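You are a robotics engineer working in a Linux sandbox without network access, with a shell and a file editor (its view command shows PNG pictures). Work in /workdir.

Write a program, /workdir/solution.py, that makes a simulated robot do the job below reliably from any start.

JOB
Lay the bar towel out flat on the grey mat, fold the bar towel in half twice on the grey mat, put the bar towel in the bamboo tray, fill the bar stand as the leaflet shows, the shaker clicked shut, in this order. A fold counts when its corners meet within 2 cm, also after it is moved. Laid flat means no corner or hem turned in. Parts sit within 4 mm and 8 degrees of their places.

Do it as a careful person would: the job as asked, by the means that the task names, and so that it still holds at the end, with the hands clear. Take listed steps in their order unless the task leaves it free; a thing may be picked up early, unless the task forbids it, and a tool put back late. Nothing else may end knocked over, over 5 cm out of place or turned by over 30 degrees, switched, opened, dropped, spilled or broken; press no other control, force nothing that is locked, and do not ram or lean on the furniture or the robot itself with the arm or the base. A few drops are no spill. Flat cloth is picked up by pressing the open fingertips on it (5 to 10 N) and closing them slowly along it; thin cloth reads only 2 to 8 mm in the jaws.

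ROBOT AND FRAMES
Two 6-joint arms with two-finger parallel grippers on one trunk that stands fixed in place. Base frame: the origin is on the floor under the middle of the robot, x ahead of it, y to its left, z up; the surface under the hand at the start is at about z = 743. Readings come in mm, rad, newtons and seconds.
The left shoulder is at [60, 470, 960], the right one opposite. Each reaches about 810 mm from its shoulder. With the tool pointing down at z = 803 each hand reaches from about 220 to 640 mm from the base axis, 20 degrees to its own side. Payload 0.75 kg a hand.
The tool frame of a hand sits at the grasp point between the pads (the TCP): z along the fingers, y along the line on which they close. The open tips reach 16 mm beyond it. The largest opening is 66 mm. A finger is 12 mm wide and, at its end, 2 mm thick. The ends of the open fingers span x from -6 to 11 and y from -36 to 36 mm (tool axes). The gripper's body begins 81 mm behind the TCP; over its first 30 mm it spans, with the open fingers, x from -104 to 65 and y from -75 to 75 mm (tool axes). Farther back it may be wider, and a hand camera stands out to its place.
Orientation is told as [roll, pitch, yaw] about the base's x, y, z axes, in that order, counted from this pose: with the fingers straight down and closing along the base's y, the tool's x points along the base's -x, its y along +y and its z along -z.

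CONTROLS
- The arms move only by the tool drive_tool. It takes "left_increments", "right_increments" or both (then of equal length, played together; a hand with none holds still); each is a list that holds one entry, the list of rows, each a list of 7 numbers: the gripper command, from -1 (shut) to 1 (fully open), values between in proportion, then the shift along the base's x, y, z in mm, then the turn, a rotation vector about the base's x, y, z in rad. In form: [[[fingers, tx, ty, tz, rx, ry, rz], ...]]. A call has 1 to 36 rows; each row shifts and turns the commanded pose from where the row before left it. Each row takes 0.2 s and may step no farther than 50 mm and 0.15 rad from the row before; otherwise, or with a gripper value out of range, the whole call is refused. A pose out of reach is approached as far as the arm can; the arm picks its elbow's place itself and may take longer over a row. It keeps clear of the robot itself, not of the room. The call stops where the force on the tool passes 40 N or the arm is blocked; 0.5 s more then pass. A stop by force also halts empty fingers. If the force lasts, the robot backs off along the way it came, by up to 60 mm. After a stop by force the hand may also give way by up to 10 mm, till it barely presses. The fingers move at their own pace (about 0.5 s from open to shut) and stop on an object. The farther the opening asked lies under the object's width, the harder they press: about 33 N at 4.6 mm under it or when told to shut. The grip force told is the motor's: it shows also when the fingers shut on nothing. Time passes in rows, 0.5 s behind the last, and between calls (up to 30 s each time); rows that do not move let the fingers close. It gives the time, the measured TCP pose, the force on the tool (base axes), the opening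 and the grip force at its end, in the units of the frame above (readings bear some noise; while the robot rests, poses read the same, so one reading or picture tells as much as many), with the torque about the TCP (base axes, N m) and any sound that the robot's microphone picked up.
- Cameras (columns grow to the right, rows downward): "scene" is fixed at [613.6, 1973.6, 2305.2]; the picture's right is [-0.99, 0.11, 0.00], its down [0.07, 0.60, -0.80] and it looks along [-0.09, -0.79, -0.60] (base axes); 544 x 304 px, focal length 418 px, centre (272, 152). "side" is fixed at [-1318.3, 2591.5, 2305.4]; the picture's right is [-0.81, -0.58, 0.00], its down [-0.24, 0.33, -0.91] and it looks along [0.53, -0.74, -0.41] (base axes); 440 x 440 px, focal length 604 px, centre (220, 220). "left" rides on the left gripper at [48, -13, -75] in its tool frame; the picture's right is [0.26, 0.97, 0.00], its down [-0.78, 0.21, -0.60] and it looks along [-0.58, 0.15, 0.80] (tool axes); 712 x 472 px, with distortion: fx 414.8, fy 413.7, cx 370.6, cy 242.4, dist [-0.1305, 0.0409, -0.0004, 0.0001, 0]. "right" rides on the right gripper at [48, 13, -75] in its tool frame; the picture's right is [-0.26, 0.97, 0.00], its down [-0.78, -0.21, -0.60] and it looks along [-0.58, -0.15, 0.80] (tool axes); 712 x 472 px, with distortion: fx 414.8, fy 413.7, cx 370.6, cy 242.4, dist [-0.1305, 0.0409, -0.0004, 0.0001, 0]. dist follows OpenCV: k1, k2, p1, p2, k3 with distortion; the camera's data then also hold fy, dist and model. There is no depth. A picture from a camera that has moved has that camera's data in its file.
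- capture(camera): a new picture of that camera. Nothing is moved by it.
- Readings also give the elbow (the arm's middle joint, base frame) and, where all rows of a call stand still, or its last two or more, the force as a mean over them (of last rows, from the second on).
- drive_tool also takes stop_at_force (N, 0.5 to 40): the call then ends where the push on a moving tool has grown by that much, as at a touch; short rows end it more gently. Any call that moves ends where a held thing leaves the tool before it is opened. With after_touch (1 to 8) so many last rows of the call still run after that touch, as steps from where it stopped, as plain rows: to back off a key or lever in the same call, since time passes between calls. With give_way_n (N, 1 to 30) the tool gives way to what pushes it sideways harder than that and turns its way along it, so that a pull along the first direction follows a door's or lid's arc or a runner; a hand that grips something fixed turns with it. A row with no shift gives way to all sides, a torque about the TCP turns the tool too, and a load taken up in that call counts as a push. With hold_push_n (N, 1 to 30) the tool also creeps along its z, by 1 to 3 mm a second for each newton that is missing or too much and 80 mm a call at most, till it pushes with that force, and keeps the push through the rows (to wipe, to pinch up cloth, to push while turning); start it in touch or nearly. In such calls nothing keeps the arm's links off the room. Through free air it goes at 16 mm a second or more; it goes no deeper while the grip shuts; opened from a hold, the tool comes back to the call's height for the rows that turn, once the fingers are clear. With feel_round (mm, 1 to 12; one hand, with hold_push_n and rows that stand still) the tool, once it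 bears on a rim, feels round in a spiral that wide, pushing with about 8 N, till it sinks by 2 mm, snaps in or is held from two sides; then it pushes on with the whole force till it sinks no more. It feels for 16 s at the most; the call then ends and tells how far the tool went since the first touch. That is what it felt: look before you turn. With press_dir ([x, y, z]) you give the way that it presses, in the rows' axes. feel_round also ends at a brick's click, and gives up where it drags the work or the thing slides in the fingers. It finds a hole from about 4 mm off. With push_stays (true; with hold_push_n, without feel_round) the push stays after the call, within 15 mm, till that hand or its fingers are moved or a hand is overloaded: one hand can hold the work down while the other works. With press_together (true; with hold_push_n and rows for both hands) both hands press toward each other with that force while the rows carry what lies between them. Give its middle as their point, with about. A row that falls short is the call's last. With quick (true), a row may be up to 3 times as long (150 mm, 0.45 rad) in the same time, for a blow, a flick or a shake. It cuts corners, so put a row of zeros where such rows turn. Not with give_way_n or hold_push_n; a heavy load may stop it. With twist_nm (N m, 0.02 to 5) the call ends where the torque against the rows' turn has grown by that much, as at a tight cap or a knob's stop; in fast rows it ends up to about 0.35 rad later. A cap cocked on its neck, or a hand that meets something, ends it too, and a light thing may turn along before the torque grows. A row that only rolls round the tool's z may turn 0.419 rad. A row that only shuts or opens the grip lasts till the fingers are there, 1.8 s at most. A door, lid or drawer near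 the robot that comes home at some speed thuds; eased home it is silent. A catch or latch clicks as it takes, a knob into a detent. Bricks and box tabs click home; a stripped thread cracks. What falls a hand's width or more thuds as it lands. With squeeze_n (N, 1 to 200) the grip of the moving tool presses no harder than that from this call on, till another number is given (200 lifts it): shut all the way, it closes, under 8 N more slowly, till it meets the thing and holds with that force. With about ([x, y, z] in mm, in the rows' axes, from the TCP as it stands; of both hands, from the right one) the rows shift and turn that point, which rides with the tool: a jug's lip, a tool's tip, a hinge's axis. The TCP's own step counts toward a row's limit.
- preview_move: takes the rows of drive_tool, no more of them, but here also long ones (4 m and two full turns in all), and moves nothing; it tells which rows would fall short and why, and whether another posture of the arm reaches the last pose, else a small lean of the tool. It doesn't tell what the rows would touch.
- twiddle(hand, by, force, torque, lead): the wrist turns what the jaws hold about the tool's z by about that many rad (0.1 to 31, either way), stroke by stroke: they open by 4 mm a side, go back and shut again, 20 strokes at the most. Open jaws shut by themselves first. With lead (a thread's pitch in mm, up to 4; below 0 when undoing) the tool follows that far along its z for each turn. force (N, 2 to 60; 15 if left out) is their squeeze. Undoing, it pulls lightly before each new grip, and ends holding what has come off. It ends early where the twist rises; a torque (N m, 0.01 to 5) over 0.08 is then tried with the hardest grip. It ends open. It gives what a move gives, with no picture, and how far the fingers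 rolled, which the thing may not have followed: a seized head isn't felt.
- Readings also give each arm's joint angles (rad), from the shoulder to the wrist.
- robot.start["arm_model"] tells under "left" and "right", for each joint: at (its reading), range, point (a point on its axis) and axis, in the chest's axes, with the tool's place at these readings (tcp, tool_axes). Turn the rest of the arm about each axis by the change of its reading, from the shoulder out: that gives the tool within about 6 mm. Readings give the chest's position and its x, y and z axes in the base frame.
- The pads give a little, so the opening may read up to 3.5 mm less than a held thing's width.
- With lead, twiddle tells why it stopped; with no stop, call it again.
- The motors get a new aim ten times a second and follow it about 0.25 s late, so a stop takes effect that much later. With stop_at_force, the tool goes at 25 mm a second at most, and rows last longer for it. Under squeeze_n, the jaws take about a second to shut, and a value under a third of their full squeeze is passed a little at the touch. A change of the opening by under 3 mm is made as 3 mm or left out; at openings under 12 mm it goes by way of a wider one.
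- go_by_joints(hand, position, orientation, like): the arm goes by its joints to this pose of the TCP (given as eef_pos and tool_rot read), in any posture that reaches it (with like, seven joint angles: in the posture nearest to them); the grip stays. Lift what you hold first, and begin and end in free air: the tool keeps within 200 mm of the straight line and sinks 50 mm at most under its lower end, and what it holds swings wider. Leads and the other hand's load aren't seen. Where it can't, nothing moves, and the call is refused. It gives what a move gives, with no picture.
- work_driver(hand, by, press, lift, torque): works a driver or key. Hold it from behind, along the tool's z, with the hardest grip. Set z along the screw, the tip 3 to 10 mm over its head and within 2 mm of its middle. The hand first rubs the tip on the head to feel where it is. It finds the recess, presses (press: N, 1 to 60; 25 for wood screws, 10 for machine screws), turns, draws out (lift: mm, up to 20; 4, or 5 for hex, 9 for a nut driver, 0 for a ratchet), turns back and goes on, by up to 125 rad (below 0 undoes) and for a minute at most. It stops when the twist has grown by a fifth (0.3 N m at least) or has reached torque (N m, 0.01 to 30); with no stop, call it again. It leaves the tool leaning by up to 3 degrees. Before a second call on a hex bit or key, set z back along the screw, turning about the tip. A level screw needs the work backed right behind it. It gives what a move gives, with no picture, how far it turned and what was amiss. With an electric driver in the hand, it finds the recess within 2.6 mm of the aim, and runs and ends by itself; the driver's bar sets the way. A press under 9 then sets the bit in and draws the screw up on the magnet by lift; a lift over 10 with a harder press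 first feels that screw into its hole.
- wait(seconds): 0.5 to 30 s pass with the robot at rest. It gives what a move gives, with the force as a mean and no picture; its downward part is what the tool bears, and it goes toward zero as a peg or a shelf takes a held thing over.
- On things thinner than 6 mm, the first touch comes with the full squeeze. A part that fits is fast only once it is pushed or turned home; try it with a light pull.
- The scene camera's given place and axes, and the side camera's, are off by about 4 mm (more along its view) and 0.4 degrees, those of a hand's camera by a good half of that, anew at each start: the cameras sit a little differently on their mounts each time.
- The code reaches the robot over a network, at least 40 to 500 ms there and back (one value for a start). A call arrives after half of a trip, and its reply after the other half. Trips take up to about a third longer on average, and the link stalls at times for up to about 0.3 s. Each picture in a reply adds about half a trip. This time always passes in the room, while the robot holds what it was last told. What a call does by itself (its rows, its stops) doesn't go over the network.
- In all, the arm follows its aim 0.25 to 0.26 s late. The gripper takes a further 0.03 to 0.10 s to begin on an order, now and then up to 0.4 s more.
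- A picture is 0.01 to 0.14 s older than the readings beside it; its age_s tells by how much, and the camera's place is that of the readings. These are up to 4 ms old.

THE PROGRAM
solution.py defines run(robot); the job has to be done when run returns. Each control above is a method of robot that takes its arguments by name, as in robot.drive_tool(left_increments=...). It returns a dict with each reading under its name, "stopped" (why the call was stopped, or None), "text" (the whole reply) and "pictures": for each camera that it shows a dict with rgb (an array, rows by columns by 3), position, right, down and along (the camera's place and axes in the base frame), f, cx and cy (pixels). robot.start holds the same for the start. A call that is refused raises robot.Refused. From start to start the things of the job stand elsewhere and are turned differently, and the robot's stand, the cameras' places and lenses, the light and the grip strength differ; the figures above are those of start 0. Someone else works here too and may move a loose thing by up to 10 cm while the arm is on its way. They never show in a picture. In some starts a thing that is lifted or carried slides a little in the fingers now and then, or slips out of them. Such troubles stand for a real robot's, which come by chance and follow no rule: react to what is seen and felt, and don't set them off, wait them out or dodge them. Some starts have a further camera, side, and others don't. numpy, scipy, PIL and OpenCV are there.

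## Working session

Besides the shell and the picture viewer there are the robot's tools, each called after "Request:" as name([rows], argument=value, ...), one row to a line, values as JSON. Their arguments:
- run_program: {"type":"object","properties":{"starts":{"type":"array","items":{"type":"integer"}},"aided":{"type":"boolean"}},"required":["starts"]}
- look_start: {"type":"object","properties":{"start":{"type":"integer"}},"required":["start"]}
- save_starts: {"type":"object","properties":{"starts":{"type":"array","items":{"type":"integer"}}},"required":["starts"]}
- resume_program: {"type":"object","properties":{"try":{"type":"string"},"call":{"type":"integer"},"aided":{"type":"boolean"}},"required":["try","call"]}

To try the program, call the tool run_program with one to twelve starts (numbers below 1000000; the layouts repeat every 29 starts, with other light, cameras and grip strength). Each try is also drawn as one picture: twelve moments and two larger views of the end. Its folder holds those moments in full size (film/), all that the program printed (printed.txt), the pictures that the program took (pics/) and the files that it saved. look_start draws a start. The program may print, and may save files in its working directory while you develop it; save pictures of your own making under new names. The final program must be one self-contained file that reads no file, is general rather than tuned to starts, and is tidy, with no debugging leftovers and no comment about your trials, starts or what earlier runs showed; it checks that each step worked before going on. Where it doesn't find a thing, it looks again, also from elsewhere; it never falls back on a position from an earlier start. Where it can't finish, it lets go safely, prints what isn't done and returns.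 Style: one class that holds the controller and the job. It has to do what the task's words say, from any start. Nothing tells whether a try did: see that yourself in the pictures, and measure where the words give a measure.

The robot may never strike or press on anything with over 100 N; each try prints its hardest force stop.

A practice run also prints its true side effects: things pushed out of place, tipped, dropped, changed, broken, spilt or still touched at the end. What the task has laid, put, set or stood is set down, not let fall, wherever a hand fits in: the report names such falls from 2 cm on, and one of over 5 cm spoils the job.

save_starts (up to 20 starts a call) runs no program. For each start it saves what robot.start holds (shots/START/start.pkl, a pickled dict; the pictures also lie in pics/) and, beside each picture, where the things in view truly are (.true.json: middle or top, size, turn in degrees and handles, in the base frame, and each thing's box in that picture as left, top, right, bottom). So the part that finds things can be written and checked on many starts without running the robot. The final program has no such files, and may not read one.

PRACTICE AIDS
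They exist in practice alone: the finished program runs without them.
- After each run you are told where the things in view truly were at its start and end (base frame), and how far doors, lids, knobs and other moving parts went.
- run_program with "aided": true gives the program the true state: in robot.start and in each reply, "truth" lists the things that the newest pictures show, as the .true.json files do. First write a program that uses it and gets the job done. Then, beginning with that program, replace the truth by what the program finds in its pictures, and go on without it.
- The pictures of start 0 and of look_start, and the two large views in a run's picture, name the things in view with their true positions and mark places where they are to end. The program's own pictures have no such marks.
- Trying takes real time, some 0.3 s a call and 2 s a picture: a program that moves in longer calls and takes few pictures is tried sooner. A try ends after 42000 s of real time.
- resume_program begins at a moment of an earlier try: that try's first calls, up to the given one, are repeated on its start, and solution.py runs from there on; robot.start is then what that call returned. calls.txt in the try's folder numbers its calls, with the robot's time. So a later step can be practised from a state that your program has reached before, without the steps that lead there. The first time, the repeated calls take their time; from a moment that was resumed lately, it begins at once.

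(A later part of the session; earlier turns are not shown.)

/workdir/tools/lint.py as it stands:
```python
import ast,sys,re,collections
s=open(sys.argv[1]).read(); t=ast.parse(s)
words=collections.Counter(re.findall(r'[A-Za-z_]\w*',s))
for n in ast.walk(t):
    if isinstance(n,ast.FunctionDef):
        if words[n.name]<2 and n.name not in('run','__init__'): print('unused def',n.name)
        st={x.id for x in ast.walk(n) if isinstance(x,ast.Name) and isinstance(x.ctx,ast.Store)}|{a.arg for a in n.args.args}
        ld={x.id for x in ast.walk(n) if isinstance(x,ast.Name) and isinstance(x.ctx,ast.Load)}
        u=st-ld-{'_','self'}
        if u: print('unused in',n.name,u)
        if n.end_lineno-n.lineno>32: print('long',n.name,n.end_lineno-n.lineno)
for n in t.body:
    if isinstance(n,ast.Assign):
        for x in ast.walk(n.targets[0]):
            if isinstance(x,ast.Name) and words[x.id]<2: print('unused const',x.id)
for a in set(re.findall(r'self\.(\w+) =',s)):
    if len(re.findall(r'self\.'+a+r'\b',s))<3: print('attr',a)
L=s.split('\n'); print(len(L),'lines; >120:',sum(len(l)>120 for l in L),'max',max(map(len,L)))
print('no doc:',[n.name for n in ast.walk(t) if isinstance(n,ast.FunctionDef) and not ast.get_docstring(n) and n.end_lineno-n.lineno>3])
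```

```bash
cd /workdir && sed -n 1250,1620p solution.py
```

```text
            held = self.tip("right")
            view = self.see_towel(self.look_at("left", at_height(held + [0, 310, 0], CLOTH_Z), -1.4))
            end = max(view["corners"], key=lambda corner: corner["point"][1] + 25 * corner["score"],
                      default={"point": held, "score": 0})
            is_open = end["score"] > FLAT_CORNER - 0.1 and self.open_length(view, end) >= least
            longest = max(longest, norm(end["point"] - held))
            if longest < (1.54 if is_open else 1.36) * norm(TOWEL_HALF):
                break
            if is_open and self.take_corner("left", end, 12.5):
                line = at_height(held - end["point"], 0)
                stripes = np.array([self.stripe_direction(view, end["point"] + part * line, 30)
                                    for part in (0.15, 0.45, 0.6)])
                return 1 if np.sin(2 * (bearing(stripes.T) - bearing(line))).sum() > 0 else -1
            self.swing({"left": self.resting_pose("left")})
        raise Trouble("the trailing towel does not end in an open corner")

    def lay_doubled(self, way):
        """Lay the towel down doubled along its diagonal, and free the right hand.

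        Tells the upper flap's corner, if it shows.
        """
        place = np.array([400, min(self.mat[1] - 40, -50), CLOTH_Z])
        half = self.tauten(place + 310 * UP, 186)
        wipes = ((70, 240), (-50, 120), (-130, 110), (-140, 280), (-140, 230), (20, 70), (120, 32))
        self.carry([self.pair(place + [-way * x, 0, z], half) for x, z in wipes])
        self.let_go(["right"])
        held = at_height(self.tip("left"), CLOTH_Z)
        view = self.see_towel(self.look_at("right", held + [way * 150, -270, 0], 1.3, 400))

        def merit(corner):
            hem = held - corner["point"]
            stripes = self.stripe_direction(view, corner["point"] + 0.55 * hem + 25 * corner["short"], 35)
            covered = abs(stripes @ corner["long"]) < 0.85
            misfit = abs(norm(hem) - 2 * TOWEL_HALF[1] + 25)
            return corner["score"] + unit(hem) @ corner["long"] / 2 - misfit / 50 - 2 * covered

        return max((corner for corner in view["corners"] if merit(corner) > 0), key=merit, default=None)

    def hold_long_hem(self, way):
        """Change the right hand's hold from the end of the diagonal to the end of the left hand's long hem."""
        corner = self.lay_doubled(way)
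        if corner is None:
            view = self.see_towel(self.look_at("right", self.last_grip, 1.3, 330))
            self.last_grip = self.tip("left")
            if view["corners"] and self.take_any_corner("right", view):
                corner = self.lay_doubled(-way)
        if corner is None or not self.take_corner("right", corner, 16):
            raise Trouble("the corner of the towel's upper flap does not lie open")

    def towel_place(self):
        """Where the flat towel's middle belongs: on the mat, toward where the arms reach best and away from the bar."""
        best = [414, min([-25] + [foot[1] - 280 for foot in self.parts.values()])]
        return at_height(np.clip(best, self.mat[:2] - 18, self.mat[:2] + 14), CLOTH_Z)

    def lay_out(self):
        """Let the towel hang from a long hem and draw it onto the mat, toward the robot."""
        left, right = (self.inset[hand] for hand in HANDS)
        place = self.towel_place() + [0, (right - left) / 2, 0]
        half = self.tauten(place + [40, 0, 320], TOWEL_HALF[1] - (left + right) / 2 - 1)
        far = min(230, 665 - place[0])
        stations = ((far, 305, 0, 0), (far - 10, 265, 0, 0), (55, 160, 1, 0.1),
                    (-45, 77, 3, 0.2), (-108, 30, 4, 0.15), (-136, 8, 4, 0.1))
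        self.carry([self.pair(place + [x, 0, z], half + stretch, roll) for x, z, stretch, roll in stations], 22)
        self.let_go(HANDS)

    def take_hem(self, towel, hems):
        """Take the laid towel by the long hem whose corners lie better, past whatever is turned in at its ends."""
        def merit(way):
            lack = max(2 * TOWEL_HALF[1] - norm(hems[way]["left"]["point"] - hems[way]["right"]["point"]), 10)
            return sum(np.clip(corner["score"], 0.2, 0.72) for corner in hems[way].values()) - lack / 100

        for way in sorted((1, -1), key=merit, reverse=True):
            try:
                for hand in HANDS:
                    self.inset[hand] = 52 if hems[way][hand]["score"] < FLAT_CORNER - 0.1 else 14
                    self.take_side(hand, towel, (way, SIDE[hand]), 1, self.inset[hand], HEM_GRIP)
                return
            except Trouble as trouble:
                self.leave_towel()
        raise Trouble("the hands do not get hold of a long hem")

    def spread_towel(self):
        """Lay the towel out flat on the mat, however it lies now. Tells how it and its corners lie then."""
        lays = 0
        for attempt in range(SPREAD_TRIES + 1):
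            towel = self.survey_mat()
            hems = self.inspect_hems(towel) if towel and len(towel["points"]) > 2.4 * TOWEL_HALF.prod() else None
            if hems and self.lies_flat(towel, hems, min(12 + attempt, 17)):
                return towel, hems
            if attempt == SPREAD_TRIES:
                break
            lays = lays + 1 if hems and lays < 5 else 0
            try:
                if lays:
                    self.take_hem(towel, hems)
                else:
                    self.hold_long_hem(self.hold_diagonal())
                self.lay_out()
            except Trouble as trouble:
                lays += 2
                self.leave_towel()
        raise Trouble("the towel does not lie flat")

    # ------------------------------------------------------------------ folding

    def fold_lengthwise(self, towel, hems):
        """Lift the flat towel by both ends of its middle line, so that its halves fall together, and lay it down.

        The right hand keeps its hold.
        """
        (across, along, _), left, right = towel["axes"].T, TOWEL_HALF[1] - 22, 27 - TOWEL_HALF[1]
        middle = {}
        for hand, corner in hems[1].items():
            overhang = (corner["point"] - towel["middle"]) @ across - TOWEL_HALF[0]
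            middle[hand] = towel["middle"] + np.clip(overhang, -7, 0) * across
        self.margins = self.stripe_margins(hems)
        self.folded = True
        self.pinch({"right": slanted(middle["right"] + right * along - 1.5 * across + 3 * UP, 0.65, np.pi / 2),
                    "left": self.touch_pose("left", middle["left"] + left * along + across, bearing(-along))})
        place = at_height([max(self.mat[0] - 38, 405), self.towel_place()[1]], CLOTH_Z)
        stations = ((10, 0, 170), (165, -20, 150), (115, -20, 115), (30, -20, 72),
                    (-30, -20, 42), (-70, -10, 20), (-100, 0, 6))
        self.carry([{"left": self.facing("left", point + [0, left, 0]),
                     "right": slanted(point + [0, right, 3], 0.65, np.pi / 2)} for point in place + stations], 20)
        self.let_go(["left"])

    def slant(self, hand, tip, roll, spin=0.0, lean=0.0, yaw=0.0):
        """A slanted pose, with the fingers swung farther away from the shoulder if it takes that."""
        return self.first_clear(hand, ([slanted(tip, roll - SIDE[hand] * more, spin, lean + ahead, yaw)]
                                       for more in np.arange(0.0, 1.5, 0.05) for ahead in (0.0, 0.1, 0.2)), (-8, 10))[0]

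    def slide_to_middle(self):
        """Raise the strip's right end; while the left hand holds its back, the right one slides down to its middle."""
        low, yaw = at_height(self.tip("right"), MAT_Z), 0.3
        along = compass(yaw + np.pi / 2)
        self.carry([{"right": slanted(low + rise, 0.65, np.pi / 2, 0, part * yaw)}
                    for rise, part in (([15, 3, 46], 0.3), ([91, 23, 105], 1))], 15)
        high = self.tip("right")
        away, *grips = (self.slant("left", high + y * along + z * UP, -0.9, np.pi / 2, 0, yaw / 2)
                        for y, z in ((70, 55), (29, -3), (26, -14), (26, -25)))
        self.opening["left"] = 48
        self.swing({"left": away})
        for grip in grips:
            self.set_fingers(["left"], 48, 2)
            self.glide({"left": [grip]}, 12)
            self.set_fingers(["left"], 0, 5)
            if self.gap("left") > 1:
                break
        self.check_hold(["left"])
        self.set_fingers(["right"], 36, 2)
        self.glide({"right": [slanted(high - 8 * along + [3, 0, -69], 0.9, np.pi / 2, 0, yaw)]}, 10)
        self.set_fingers(["right"], 0, 5)
        self.set_fingers(["left"], 30, 2)
        self.drive({"left": np.tile(np.r_[10 * along + 16 * UP, 0, 0, 0], (4, 1))})
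        self.carry([{"right": slanted(low + place, 0.8, spin)}
                    for place, spin in (([81, 2, 24], 0.9), ([75, -3, 8], 0.7))], 15)

    def square_grip(self):
        """Let the strip's end rest on the lower finger, turn the right hand square to it and grip again."""
        tip = at_height(self.tip("right"), MAT_Z + 7)
        parts = np.r_[0, 0, 0, np.linspace(0, 1, 7), [1] * 7]
        openings = np.r_[8, 16, 24, [30] * 7, 24, 18, 12, 6, 0, 0, 0]
        track = [self.joints("right")]
        for part, opening in zip(parts, openings):
            pose = slanted(tip, 0.8, 0.7 * (1 - part), STRIP_LEAN * part, 0, opening)
            track.append(self.reach("right", pose, track[-1]))
            if track[-1] is None:
                raise Trouble("the right hand cannot turn at the towel's end")
        self.follow({"right": track[1:]}, openings={"right": openings})
        self.check_hold(["right"])

    def lead_edge(self, stations, lean=0.0, yaw=0.0, step=20.0):
        """Lead the edge in the right hand through stations: places of the fingertip, each with a roll."""
        self.carry([{"right": self.slant("right", tip, roll, 0, lean, yaw)} for tip, roll in stations], step)

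    def fold_across(self):
        """Draw the strip by its right end well into that hand's reach, and turn the end over onto the other."""
        tip = self.tip("right")
        corner, axes = self.survey_strip(tip + [0, 60, 0], 280)
        across, along, _ = (corner - tip) @ axes
        bite = 2 * TOWEL_HALF[1] - along
        start = at_height([tip[0] + 15, self.mat[1] - MAT_HALF[1] + 42 - TOWEL_HALF[1] + bite], CLOTH_Z + 70)
        self.lead_edge([(at_height(tip - [0, 15, 0], start[2]), 0.7), (start, 0.7)], STRIP_LEAN)
        corner, axes = self.survey_strip(start + [0, along - 150, 0], 150)
        end = corner - axes @ [across - 2, 26 + 0.4 * bite, 0]
        for arc in (((0.12, 90), (0.35, 120), (0.6, 110), (0.85, 65), (0.97, 30)), ((1, 19),)):
            stations = [(at_height(start + part * (end - start), CLOTH_Z + z), 0.55 - 1.1 * part) for part, z in arc]
            self.lead_edge(stations, STRIP_LEAN, bearing(axes[:, 0]))
        self.set_fingers(["right"], 18, 2)
        self.glide({"right": [self.slant("right", end + [0, y, z], -0.5, 0, STRIP_LEAN)
                              for y, z in ((15, 24), (35, 45), (35, 90))]}, 12)
        return self.check_folds(self.survey_mat())

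    def draw_into_tray(self, towel):
        """Take the folded towel by its back and draw it over the rim, with its open end trailing."""
        self.swing({"left": self.resting_pose("left")})
        self.find_tray()
        self.take_side("right", towel, (-1, -1), 0, STRIP_MIDDLE, BACK_GRIP)
        tips = placed(self.tray, np.array([[0, 90, 70], [0, -35, 45], [0, -70, 12]]))
        self.lead_edge([(tip, BACK_ROLL) for tip in (at_height(self.tip("right") - [0, 5, 0], tips[0, 2]), *tips)],
                       0, bearing(self.tray[1][:, 0]), 15)
        self.drive({"right": np.tile([0, -3, 1, 0, 0, 0], (4, 1))}, {"right": [12, 20, 28, 36]})
        self.rise(["right"], 60)
        self.find_tray()
        towel = self.check_folds(self.survey_tray())
        if (np.abs((towel["points"] - self.tray[0]) @ self.tray[1])[:, :2] > TRAY_HALF + 4).any():
            raise Trouble("the towel lies on the tray's rim")

    def put_towel_away(self):
        """Spread the towel, fold it twice and put it in the tray; if a step fails, begin anew."""
        for _ in range(TOWEL_TRIES):
            try:
                self.fold_lengthwise(*self.spread_towel())
                self.slide_to_middle()
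                self.square_grip()
                return self.draw_into_tray(self.fold_across())
            except Trouble as trouble:
                reason = trouble
                self.leave_towel()
        raise reason

    # ------------------------------------------------------------------ seeing the bar parts

    def fingers_in(self, view):
        """The pixels of a view that its own hand's fingers hide."""
        if view["gap"] > FULL_OPENING - 2:
            return self.finger_shadow[view["hand"]]
        shape, mask = hand_shape(view["gap"]), np.zeros(view["rgb"].shape[:2], np.uint8)
        for side in (1, -1):
            finger = shape[(shape[:, 2] > -56) & (side * shape[:, 1] > 0)]
            cv2.fillConvexPoly(mask, cv2.convexHull(project(view, placed(view["tool"], finger)).astype(np.int32)), 1)
        return grow(mask, 4)

    def see_edges(self, view):
        """Add to a view its colour gradients, and how clearly an edge runs through each pixel (as a double angle)."""
        if "slopes" not in view:
            image = cv2.GaussianBlur(np.log(view["rgb"].astype(np.float32) + 25), (0, 0), 1.0)
            dx, dy = view["slopes"] = [cv2.Sobel(image, -1, *order) / 8 for order in ((1, 0), (0, 1))]
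            tensor = np.dstack([(dx * dx - dy * dy).sum(2), 2 * (dx * dy).sum(2), (dx * dx + dy * dy).sum(2)])
            tensor = cv2.GaussianBlur(tensor, (0, 0), 0.8)
            gold = np.clip((-0.22 - magenta(view["rgb"])) / 0.12, 0, 1)
            dark = np.clip((0.55 - view["rgb"].max(2) / np.percentile(view["rgb"].max(2), 65)) / 0.15, 0, 1)
            clear = ~self.fingers_in(view)
            view["cues"] = (np.dstack([tensor[..., :2] / (tensor[..., 2:] + 0.0025), gold, dark, clear])
                            * clear[..., None]).astype(np.float32)
        return view

    @staticmethod
    def traced(view, points, tangents):
        """Pixels and normals of edge points."""
        pixels = project(view, points)
        return pixels, unit(project(view, points + 0.2 * tangents) - pixels)[:, ::-1] * [-1, 1]

    def likeness(self, views, name, profile, feet):
        """How well the views agree that a round shape stands at each place of a small patch."""
        middle = feet.mean(0)
        total, weight = 0.0, 0.7
        for view in views:
            if in_picture(view, project(view, middle + profile[-1, 0] / 2 * UP), -20):
                points, tangents = silhouette(profile, view["eye"] - middle)
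                angles = 2 * bearing(self.traced(view, points + middle, tangents)[1].T)
                core = np.linspace(0, profile[-1, 0] * UP, 8)
                pixels = project(view, feet[:, None] + np.r_[core, points]).astype(np.float32)
                inner, cues = np.split(cv2.remap(self.see_edges(view)["cues"], pixels, None, cv2.INTER_LINEAR), [8], 1)
                gold, dark = inner[..., 2].mean(1), inner[..., 3].mean(1)
                tone = {"bottle": dark - gold, "muddler": 0.5 - gold, "hole": 0.5 - gold}.get(name, gold)
                seen = cues[..., 4].mean(1)
                total += (cues[..., 0] * np.cos(angles) + cues[..., 1] * np.sin(angles)).mean(1) + 0.25 * tone * seen
                weight += seen
        return np.broadcast_to(total / weight, len(feet))

    def likeness_map(self, views, name, profile, grid):
        """The likeness over a large grid of places, patch by patch."""
        tiles = [np.split(band, band.shape[1] // 20, axis=1) for band in np.split(grid, len(grid) // 20)]
        return np.block([[self.likeness(views, name, profile, tile.reshape(-1, 3)).reshape(20, 20) for tile in band]
                         for band in tiles])

    def in_sight(self, eye, points, ignore):
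        """Whether points are hidden neither by the stand's top nor by a part."""
        crossing = eye + (points - eye) * (self.stand[2] - eye[2]) / (points[:, 2:] - eye[2])
        aside = (np.abs((crossing - self.stand[:3]) @ turn(self.stand[3] * UP))[:, :2] > STAND_HALF).any(1)
        seen = aside | (points[:, 2] > self.stand[2] - 6)
        for name, foot in self.parts.items():
            if name not in ignore:
                seen &= ~hidden_by(PROFILES[name], eye - foot, points - foot)
        return seen

    def fit_edges(self, views, model, values, freedom, ignore=(), enough=20):
        """Adjust the values of a model, which tells its edge points for a view, till they lie on the views' edges.

        Tells the values and the share of points that met an edge.
        """
        first = values = np.array(values, float)
        for reach in (7.0, 3.0, 1.5):
            found = []
            for view in views:
                points, tangents, place = model(view, values)
                spots = place(values, points)
                pixels, normals = self.traced(view, spots, place(values, points + tangents) - spots)
                keep = in_picture(view, pixels) & (sample(self.see_edges(view)["cues"][..., 4], pixels) > 0.9)
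                keep &= self.in_sight(view["eye"], spots, ignore)
                if keep.sum() < 8:
                    continue
                pixels, normals, scale = pixels[keep], normals[keep], view["f"] / norm(spots[keep] - view["eye"])
                steps = np.linspace(-1, 1, 61)
                probes = (pixels[:, None] + (reach * scale + 1)[:, None, None] * steps[:, None] * normals[:, None])
                dx, dy = (cv2.remap(slope, probes.astype(np.float32), None, cv2.INTER_CUBIC)
                          for slope in view["slopes"])
                nx, ny = normals.T[..., None, None]
                strength = (norm(dx * nx + dy * ny) - norm(dy * nx - dx * ny)) * (1 - 0.4 * steps ** 2)
                hits = probes[np.arange(len(probes)), strength.argmax(1)]
                clarity = np.clip(strength.max(1) / 0.05, 0, 1)
                found.append((view, points[keep], hits, normals, clarity, 0.5 + 0.4 * scale))
            if not found:
                return first, 0.0

            def misses(values):
                return np.concatenate([((project(view, place(values, points)) - hits) * normals).sum(1) / blur
                                       for view, points, hits, normals, _, blur in found])

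            trust = np.concatenate([entry[4] for entry in found])
            values = least_squares(lambda v: np.r_[trust * soften(misses(v), reach / 2), (v - first) / freedom],
                                   values).x
        return values, (trust * (np.abs(misses(values)) < 1.3)).sum() / max(len(trust), enough)

    def fit_part(self, views, name, foot, rise=0.05):
        """The exact place of an upright part that stands near foot, and how well it fits there."""
        def model(view, foot):
            return *silhouette(PROFILES[name], view["eye"] - foot), np.add

        return self.fit_edges(views, model, foot, [20, 20, rise], [name])

    def side_view(self, place):
        """A picture of a place from the right hand, shifted so that it agrees with the left one about the stand."""
        station = self.mat + [40, -20, 190]
        self.swing({"right": self.aloft("right", station, attitude(bearing(place - station), 0.45))})
        view = self.look("right")
        stand, quality = self.fit_stand([view], self.stand)
        shift = place - stand[:3] - turn((stand - self.stand)[3] * UP) @ (place - self.stand[:3])
        return dict(view, eye=view["eye"] + shift) if quality > GOOD_FIT else view

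    def fit_held(self, name, views):
        """See how a part has shifted and tipped in the fingers, and note its pose in the tool frame."""
        grip = GRIPS[name][0] * UP
        tool, pivots = self.pose("left"), np.array([[0, 1, 0], np.cross([0, 1, 0], self.held[1][:, 2])])

        def pose(values):
            rotation = turn(values[3:] @ pivots) @ self.held[1]
            return placed(self.held, grip) + values[:3] - rotation @ grip, rotation

        def model(view, values):
            foot, rotation = pose(values)
            eye = ((view["eye"] - tool[0]) @ tool[1] - foot) @ rotation
            return *silhouette(PROFILES[name], eye), lambda values, points: placed(tool, placed(pose(values), points))

        near, far = (self.fit_edges(views, model, np.zeros(5), freedom, [name])
                     for freedom in np.outer([1, 4], [1, 0.4, 0.7, 0.015, 0.006]))
        self.held = pose(far[0] if far[1] > near[1] + 0.06 else near[0])

    def fit_stand(self, views, stand):
        """The exact x, y, z and yaw of the stand's top, and how well it fits there."""
        pieces = [(ring(0, radius)[0] + [along, 0, 0], ring(0, radius)[1]) for along, radius in HOLES.values()]
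        corners = np.array([[1, 1, 0], [1, -1, 0], [-1, -1, 0], [-1, 1, 0]]) * [*STAND_HALF, 0]
        pieces += [(np.linspace(a, b, 14)[1:-1], np.tile(unit(b - a), (12, 1)))
                   for a, b in zip(corners, np.roll(corners, 1, 0))]

        def place(values, points):
            return points @ turn(-values[3] * UP) + values[:3]

        return self.fit_edges(views, lambda *_: (*map(np.concatenate, zip(*pieces)), place), stand, [20, 20, 1, 0.2],
                              enough=80)
```

```bash
cd /workdir && sed -n 1620,1995p solution.py
```

```text
                              enough=80)

    def search_stand(self, views, grid):
        """Find the stand by its holes and by the parts that are in them."""
        height = STAND_Z - TABLE_Z
        maps = [self.likeness_map(views, name, PROFILES[name], grid + (height - GRIPS[name][1]) * UP)
                if name in self.seated else self.likeness_map(views, "hole", np.array([[height, radius]]), grid)
                for name, (_, radius) in HOLES.items()]
        yaws = np.radians(np.arange(0, 360, 2))
        votes = np.array([sum(ndimage.shift(likeness, -along / 3 * compass(yaw)[:2], order=1)
                              for likeness, (along, _) in zip(maps, HOLES.values())) for yaw in yaws])
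        best = np.unravel_index(votes.argmax(), votes.shape)
        self.stand = np.r_[grid[best[1:]][:2], STAND_Z, yaws[best[0]]]
        for name in self.seated:
            self.parts[name] = self.seat(name)

    def search_bar(self, views):
        """Find the stand and the loose parts anywhere beside the mat. Tells the names of what was not found."""
        x, y = np.mgrid[150:810:3, 60:720:3]
        grid = np.dstack([x, y + self.mat[1], np.full(x.shape, TABLE_Z)])
        self.search_stand(views, grid)
        free = (np.abs((grid - self.stand[:3]) @ turn(self.stand[3] * UP))[..., :2] > STAND_HALF + 5).any(2)
        loose = [name for name in GRIPS if name not in self.seated]
        maps = {name: self.likeness_map(views, name, PROFILES[name], grid) for name in loose}
        while maps:
            name = max(maps, key=lambda name: (maps[name] * free).max())
            self.parts[name] = grid[np.unravel_index((maps.pop(name) * free).argmax(), free.shape)]
            free &= norm(grid - self.parts[name]) > PROFILES[name][:, 1].max() + 12
        quality = {}
        self.stand, quality["stand"] = self.fit_stand(views, self.stand)
        for name in loose:
            fits = [self.fit_part(views, name, self.parts[name])]
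            if name == loose[0] and fits[0][1] < GOOD_FIT + 0.15:
                fits.append(self.fit_part(views, name, self.seat(name), 3))
            self.parts[name], quality[name] = max(fits, key=lambda fit: fit[1])
        return [name for name in quality if quality[name] < GOOD_FIT]

    def survey_bar(self):
        """Look at the bar things from several sides, and from more if need be. Tells the names of what is missing."""
        views = []
        self.swing({"right": self.resting_pose("right")})
        for stations in (((380, 360, 0.9), (380, 430, -0.6), (540, 380, 0.0), (450, 330, -1.3)),
                         ((560, 540, 0.4), (300, 560, 1.4), (290, 300, -1.8), (540, 200, -0.5))):
            views += [self.look_at("left", np.array([x, self.mat[1] + y, STAND_Z]), heading, 440)
                      for x, y, heading in stations]
            missing = self.search_bar(views)
            if not missing:
                break
        return missing

    def see_label(self, views):
        """The heading of the bottle's label, a patch that is bluer than the glass below it."""
        out = compass(np.radians(np.arange(360)))
        total, weight = np.zeros((2, 360)), 0.02
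        for view in views:
            foot = self.fit_part([view], "bottle", self.parts["bottle"])[0]
            points = foot + 15.5 * out + np.r_[8:23:2, 30:45:2][:, None, None] * UP
            pixels = project(view, points)
            blue = sample(np.log((view["rgb"][..., 2] + 10.0) / (view["rgb"][..., 0] + 10.0)), pixels)
            seen = np.maximum((unit((view["eye"] - foot) * [1, 1, 0]) * out).sum(1) - 0.4, 0)
            seen *= sample(view["cues"][..., 4], pixels).min(0) * self.in_sight(view["eye"], points[8], ["bottle"])
            contrast = blue[8:].mean(0) - blue[:8].mean(0)
            total += seen * np.array([contrast, ndimage.gaussian_filter1d(contrast, 4, order=1, mode="wrap")])
            weight += seen
        contrast, slope = total / weight
        sides = np.roll(slope, LABEL_DEGREES // 2) - np.roll(slope, -(LABEL_DEGREES // 2))
        return np.radians((ndimage.uniform_filter1d(contrast, LABEL_DEGREES, mode="wrap") + 3 * sides).argmax())

    # ------------------------------------------------------------------ filling the stand

    def room(self, points, skip=()):
        """How far points stay from the robot's beam, the tray's rim and the bar things, also while they rise.

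        The low rim needs only half as much room as the rest.
        """
        gaps = [np.maximum(points[:, 0] - BEAM_X, points[:, 2] - BEAM_Z).min()]
        if self.tray is not None:
            beside = np.abs((np.abs((points - self.tray[0]) @ self.tray[1])[:, :2] - TRAY_HALF - 3).max(1)) - 3
            gaps.append(2 * np.maximum(beside, points[:, 2] - TRAY_RIM_Z).min())
        if self.stand is not None:
            local = (points - self.stand[:3]) @ turn(self.stand[3] * UP)
            gaps.append(np.c_[np.abs(local[:, :2]) - STAND_HALF, local[:, 2]].max(1).min())
        for name, foot in self.parts.items():
            if name not in skip:
                local = points - foot
                gaps.append((np.c_[local[:, 2], norm(local[:, :2])][:, None] - PROFILES[name]).max(2).min())
        return min(gaps)

    def seat(self, name):
        """Where a part's foot belongs."""
        if name in SITS_ON:
            top = self.parts[SITS_ON[name]] + PROFILES[SITS_ON[name]][-1, 0] * UP
        else:
            top = self.stand[:3] + HOLES[name][0] * compass(self.stand[3])
        return top - GRIPS[name][1] * UP

    def route(self, name, lean, first, last):
        """Poses that carry a part, clear of the others, from over its place to over its seat."""
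        foot, seat = self.parts[name], self.seat(name)
        asides = wrap(last - self.outward("left", seat)), wrap(first - self.outward("left", foot))
        position, rotation = grip_pose(name, 0, 0, lean)
        shape = np.r_[hand_shape(grip_width(name)), (ring(-10, PROFILES[name][:, 1].max())[0] - position) @ rotation]
        level, stations = seat[2] + GRIPS[name][1] + 25, []
        for place, aside in zip(np.linspace(seat, foot, 20), np.linspace(*asides, 20)):
            stations.append([place, self.outward("left", place) + aside])
            while self.room(placed(self.aloft("left", *grip_pose(name, at_height(place, level), stations[-1][1], lean)),
                                   shape), [name]) < 14:
                level += 10
            for station in stations[-2:]:
                station[0] = at_height(station[0], level)
        return [self.aloft("left", *grip_pose(name, place, heading, lean)) for place, heading in stations[::-1]]

    def plan_move(self, name, twist=None):
        """The lean and the two headings of a grip that best clears the other parts; it may have to turn the part."""
        hand = hand_shape(min(grip_width(name) + 16, FULL_OPENING))
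        shaker = ["tin", "dome", "cap"] if name in SITS_ON else [name]

        def merit(place, heading, lean, skip):
            pose = grip_pose(name, place, heading, lean)
            postures = [self.reach("left", raised(pose, rise)) for rise in (-10, 30, 70)]
            if any(joints is None or abs(joints[5]) > 2.8 for joints in postures) or np.ptp(postures, axis=0).max() > 1:
                return -np.inf
            room, stretch = self.room(placed(pose, hand), skip), norm(placed(pose, -200 * UP) - self.shoulder("left"))
            return (min(room, 14) + min(room, 30) / 8 - max(stretch - 560, 0) / 10
                    - wrap(heading - self.outward("left", place)) ** 2 / 2)

        plans = []
        headings = np.radians(np.arange(0, 360, 10))
        for lean in np.arange(0.0, 0.75, 0.1):
            taking = np.array([merit(self.parts[name], heading - (twist or 0), lean, [name]) for heading in headings])
            for i, heading in enumerate(headings):
                first = taking.argmax() if twist is None else i
                total = taking[first] + merit(self.seat(name), heading, lean, shaker) - 8 * lean
                plans.append((total, lean, headings[first] - (twist or 0), heading))
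        total, *plan = max(plans)
        if total == -np.inf:
            raise Trouble(f"the {name} cannot be brought to its place")
        return plan

    def look_over(self, place, heading, lean):
        """A picture from the empty left hand, over a place and higher than all the parts."""
        self.opening["left"] = FULL_OPENING
        self.swing({"left": self.aloft("left", at_height(place, OVER_BAR_Z), attitude(heading, lean))})
        return self.look("left")

    def look_down_at(self, target, heading, lean):
        return self.look_over(target - (30 + (OVER_BAR_Z - target[2]) * np.tan(lean)) * compass(heading), heading, lean)

    def check_part(self, name, view):
        """Make sure that a view shows a part near its known place, and note its exact place."""
        foot, quality = self.fit_part([view], name, self.parts[name])
        if quality < GOOD_FIT:
            raise Trouble(f"the {name} is not where it should be")
        self.parts[name] = foot

    def check_stand(self, name, heading, lean):
        """Find the stand's exact place, with the hand held as it will work at a part's seat. Tells the view."""
        for aside, lean in ((0, lean), (1.2, 0.1), (-1.2, 0.1)):
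            view = self.look_down_at(at_height(self.seat(name), STAND_Z), heading + aside, lean)
            stand, quality = self.fit_stand([view], self.stand)
            if quality > GOOD_FIT:
                break
        else:
            raise Trouble("the stand is not where it was")
        for seated in self.seated:
            self.parts[seated] = self.parts[seated] + (stand - self.stand)[:3]
        self.stand = stand
        return view

    def label_turn(self):
        """Look at the bottle from all round. Tells how far to turn it for its label to face the stand's front."""
        headings = self.outward("left", self.parts["bottle"]) + np.array([-2.3, -0.9, 0.9, 2.3])
        views = [self.look_over(self.parts["bottle"] - 150 * compass(heading), heading, 0.25) for heading in headings]
        return wrap(self.stand[3] - np.pi / 2 - self.see_label(views))

    def levers(self, point):
        """How a point of the left tool moves with each joint."""
        position, rotation, points, axes = self.chain("left", self.joints("left"))
        return np.cross(axes, position + rotation @ point - points)

    def lower(self, point, target, gate, least):
        """Lower a point of the left tool toward a target till something bears it, or it is at the least height.

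        Waist and wrist, which have little play, keep it over the target, with most care at the height of the gate.
        Tells the height that is left.
        """
        for _ in range(40):
            miss = target - placed(self.pose("left"), point)
            if self.force("left")[2] > TOUCH_FORCE or -miss[2] < least + 1:
                break
            drop = np.clip((-miss[2] - gate) / 3, 3.5, 10)
            if 0 < -miss[2] - gate < 7 and norm(miss[:2]) > 0.9:
                drop = 1.5
            joints = self.reach("left", raised(self.pose("left"), -drop), self.joints("left"))
            if joints is None:
                raise Trouble("the left hand is at the end of its reach")
            joints += np.linalg.pinv(self.levers(point)[:, :2].T * [1, 0, 0, 0, 1, 0]) @ (0.7 * miss[:2])
            if self.follow({"left": [joints]}):
                raise Trouble("the left hand was stopped on its way down")
        return -miss[2]

    def holds_part(self):
        return self.gap("left") > self.opening["left"] + 2

    def take_part(self, name, heading, lean):
        """Grip a part after a last look at it, and note its pose in the tool frame."""
        self.check_part(name, self.look_down_at(self.parts[name] + GRIPS[name][0] / 2 * UP, heading, lean))
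        foot, height = self.parts[name], GRIPS[name][0]
        position, rotation = grip_pose(name, foot, heading, lean)
        self.opening["left"] = grip_width(name) + 16
        self.glide({"left": [self.aloft("left", at_height(position, OVER_BAR_Z), rotation)]}, 20)
        for rise in (0, 3):
            self.glide({"left": [(position + 35 * UP, rotation)]}, 20)
            if self.lower(PAD, foot + (height + rise) * UP, 0, 0) > 6:
                raise Trouble(f"the fingers did not get down to the {name}")
            self.set_fingers(["left"], grip_width(name) - 10, 5)
            if self.gap("left") < grip_width(name) + 5:
                break
            self.set_fingers(["left"], grip_width(name) + 16, 2)
        if abs(self.gap("left") - grip_width(name)) > 5:
            raise Trouble(f"the fingers missed the {name}")
        position, rotation = self.pose("left")
        foot = (foot - position) @ rotation
        self.held = foot - [0, (foot + height * rotation[2])[1], 0], rotation.T

    def carry_part(self, name, poses):
        """Lift a part gently, and lead it through poses."""
        for path, step in ((poses[:1], 10), (poses[1:], 25)):
            if self.glide({"left": path}, step) or not self.holds_part():
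                raise Trouble(f"the {name} slipped or was stopped on its way")

    def press(self, point, force):
        """Press straight down with a point of the left tool, and let up again."""
        joints, bend = self.joints("left"), -force * self.levers(point)[:, 2] / 1000 * JOINT_GIVE
        slack = np.clip(self.slack["left"] + bend / JOINT_PLAY, -1, 1) - self.slack["left"]
        self.drive({"left": increments([self.aim_of("left", joints + part * bend, self.slack["left"] + part * slack)
                                        for part in (0, 0.25, 0.5, 0.75, 1, 1, 1, 1, 0.5, 0)])})

    def click_home(self, point):
        """Press ever harder with a point of the left tool till a click is heard. Tells whether it was."""
        for force in (10, 17, 23, 28, 33):
            if not self.clicks:
                self.press(point, force)
        return self.clicks > 0

    def close_cap(self, heading, lean):
        """Press the cap home with the shut fingertips, as it would slide in a grip."""
        top, rotation, tip = self.parts["cap"] + PROFILES["cap"][-1, 0] * UP, attitude(heading, lean), lowest_tip(lean)
        self.set_fingers(["left"], 0, 3)
        self.glide({"left": [(top + 20 * UP - rotation @ tip, rotation)]}, 10)
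        done = abs(self.lower(tip, top, 0, -10)) < 7 and self.click_home(tip)
        self.clear_hand()
        if not done:
            raise Trouble("the cap does not click shut")

    def hover(self, name, place, rotation):
        """Hold a part over a place and see from two sides how it sits in the fingers. Tells the views."""
        self.glide({"left": [(place + 32 * UP - rotation @ self.held[0], rotation)]}, 15)
        views = [self.side_view(place), self.look("left")]
        self.fit_held(name, views)
        return views

    def set_down(self, name, place, depth, rotation):
        """Lower a held part, upright, to a place at some depth under a rim. Tells the height that is left."""
        tilt = np.cross(rotation @ self.held[1][:, 2], UP)
        plain, upright = ((place - way @ self.held[0], way) for way in (rotation, turn(tilt) @ rotation))
        tilted = name != "cap" or norm(tilt) > 0.1
        pose = upright if tilted and self.in_reach("left", upright, (-5, depth + 20)) else plain
        self.glide({"left": [raised(pose, depth + 20)]}, 15)
        return self.lower(self.held[0], place, depth, -12)

    def insert(self, name, rotation):
        """Set a held part into its seat; where it meets the rim, lift it and try a little aside, along a spiral."""
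        depth, self.clicks = GRIPS[name][1], 0
        for attempt in range(9):
            views = self.hover(name, self.seat(name) + depth * UP, rotation)
            if name == "cap":
                foot, quality = self.fit_part(views, "dome", self.parts["dome"], 3)
                if quality > GOOD_FIT:
                    self.parts["dome"] = foot
            aside = np.sqrt(attempt) * compass(self.stand[3] + 2.4 * (attempt - 1))
            height = self.set_down(name, self.seat(name) + aside, depth, rotation)
            if not self.holds_part():
                break
            if height < 6 and (name != "dome" or self.click_home(self.held[0])):
                return
        raise Trouble(f"the {name} did not go into its place")

    def put_back(self, name, route):
        """Carry a held part back along its route, and stand it where it was taken."""
        nearest = np.argmin([norm((pose[0] - self.pose("left")[0])[:2]) for pose in route])
        if nearest:
            self.carry_part(name, route[nearest::-1])
        self.hover(name, self.parts[name], route[0][1])
        self.set_down(name, self.parts[name], 0, route[0][1])

    def move_part(self, name):
        """Bring a part to its seat, and see that it is there. If it does not go in, it is put back."""
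        lean, first, last = self.plan_move(name, self.label_turn() if name == "bottle" else None)
        view = self.check_stand(name, last, lean)
        if name in SITS_ON:
            self.check_part(SITS_ON[name], view)
        self.take_part(name, first, lean)
        route = self.route(name, lean, first, last)
        try:
            self.carry_part(name, route)
            self.insert(name, attitude(last, lean))
        except Trouble:
            if self.holds_part():
                self.put_back(name, route)
            raise
        self.release_part()
        self.parts[name] = self.seat(name)
        if name in HOLES:
            self.check_part(name, self.check_stand(name, last, lean))
            if norm((self.parts[name] - self.seat(name))[:2]) > 10:
                raise Trouble(f"the {name} does not sit in its hole")
        elif not self.clicks:
            self.close_cap(last, lean)
        self.seated.append(name)

    def clear_hand(self):
        """Raise the left hand over all the parts."""
        position, rotation = self.pose("left")
        if position[2] < OVER_BAR_Z - 10:
            self.glide({"left": [self.aloft("left", at_height(position, OVER_BAR_Z), rotation)]}, 15)

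    def release_part(self):
        """Open the left hand just enough to leave what it holds, and withdraw both hands."""
        self.set_fingers(["left"], min(self.gap("left") + 16 + 10 * (not self.holds_part()), FULL_OPENING), 4)
        self.clear_hand()
        self.swing({"right": self.resting_pose("right")})

    def fill_stand(self):
        """Seat the parts in the leaflet's order. After any trouble, look anew for all that are still loose."""
        for _ in range(BAR_TRIES):
            missing = self.survey_bar()
            try:
                for name in list(GRIPS)[len(self.seated):]:
                    if name in missing or "stand" in missing:
                        raise Trouble(f"the {' and the '.join(missing)} cannot be found")
                    self.move_part(name)
                return
            except Trouble as trouble:
                reason = trouble
                self.release_part()
        raise reason

    # ------------------------------------------------------------------ the job

    def clear_hands(self):
        """Open both hands and bring them to rest, well above everything."""
        self.set_fingers(HANDS, FULL_OPENING, 3)
        with suppress(Trouble):
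            self.clear_hand()
            self.swing({hand: self.resting_pose(hand) for hand in HANDS})

    def work(self):
        """Do the steps in their order. If one cannot be finished, stop there and tell what is left."""
        undone = {"the towel is not folded and in the tray": self.put_towel_away,
                  "the bar stand is not filled": self.fill_stand}
        try:
            self.calibrate()
            self.survey_bar()
            self.find_tray()
            for message, step in list(undone.items()):
                step()
                del undone[message]
        except (Trouble, self.robot.Refused) as trouble:
            print(f"Not done: {', and '.join(undone)}, because {trouble}.")
        self.clear_hands()


def run(robot):
    Bartender(robot).work()
```

```bash
cd /workdir && cat tools/build.py && grep -n -A2 "as trouble" src/*.py
```

```text
import glob,sys,re
s=''.join(open(f).read() for f in sorted(glob.glob('/workdir/src/*.py')))
s=s.replace('        #INIT\n','')
open('/workdir/dev/job.py','w').write(s)
if len(sys.argv)>1:
    s=re.sub(r'(?m)^.*#DBG\n','',s)
    open(sys.argv[1],'w').write(s)
src/40_towel.py:336:            except Trouble as trouble:
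src/40_towel.py-337-                self.say('Trouble:', trouble)  #DBG
src/40_towel.py-338-                self.leave_towel()
--
src/40_towel.py:360:            except Trouble as trouble:
src/40_towel.py-361-                self.say('Trouble:', trouble)  #DBG
src/40_towel.py-362-                lays += 2
--
src/40_towel.py:489:            except Trouble as trouble:
src/40_towel.py-490-                self.say('Trouble (towel):', trouble)  #DBG
src/40_towel.py-491-                reason = trouble
--
src/60_bar.py:287:            except Trouble as trouble:
src/60_bar.py-288-                self.say('Trouble:', trouble, self.now['stopped'], self.pose('left')[0])  #DBG
src/60_bar.py-289-                reason = trouble
--
src/90_main.py:22:        except (Trouble, self.robot.Refused) as trouble:
src/90_main.py-23-            print(f"Not done: {', and '.join(undone)}, because {trouble}.")
src/90_main.py-24-        self.clear_hands()
```

```bash
cd /workdir && python3 - <<'E'
s=open('tools/build.py').read()
s=s.replace("    open(sys.argv[1]","    s=re.sub(r'except Trouble as trouble:\\n(?![^\\n]*trouble)','except Trouble:\\n',s)\n    open(sys.argv[1]")
open('tools/build.py','w').write(s)
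E
python3 tools/build.py solution.py && python3 tools/lint.py solution.py; grep -n -A1 "except" solution.py; cp solution.py fallback_125.py
```

```text
long fit_arms 33
long fit_edges 36
attr dice
1995 lines; >120: 0 max 120
no doc: ['__init__', 'read_arm', 'place_view', 'arm_angles', 'adopt', 'misses', 'merit', 'merit']
1208:            except Trouble:
1209-                continue
--
1327:            except Trouble:
1328-                self.leave_towel()
--
1348:            except Trouble:
1349-                lays += 2
--
1466:            except Trouble as trouble:
1467-                reason = trouble
--
1927:        except Trouble:
1928-            if self.holds_part():
--
1963:            except Trouble as trouble:
1964-                reason = trouble
--
1988:        except (Trouble, self.robot.Refused) as trouble:
1989-            print(f"Not done: {', and '.join(undone)}, because {trouble}.")
```

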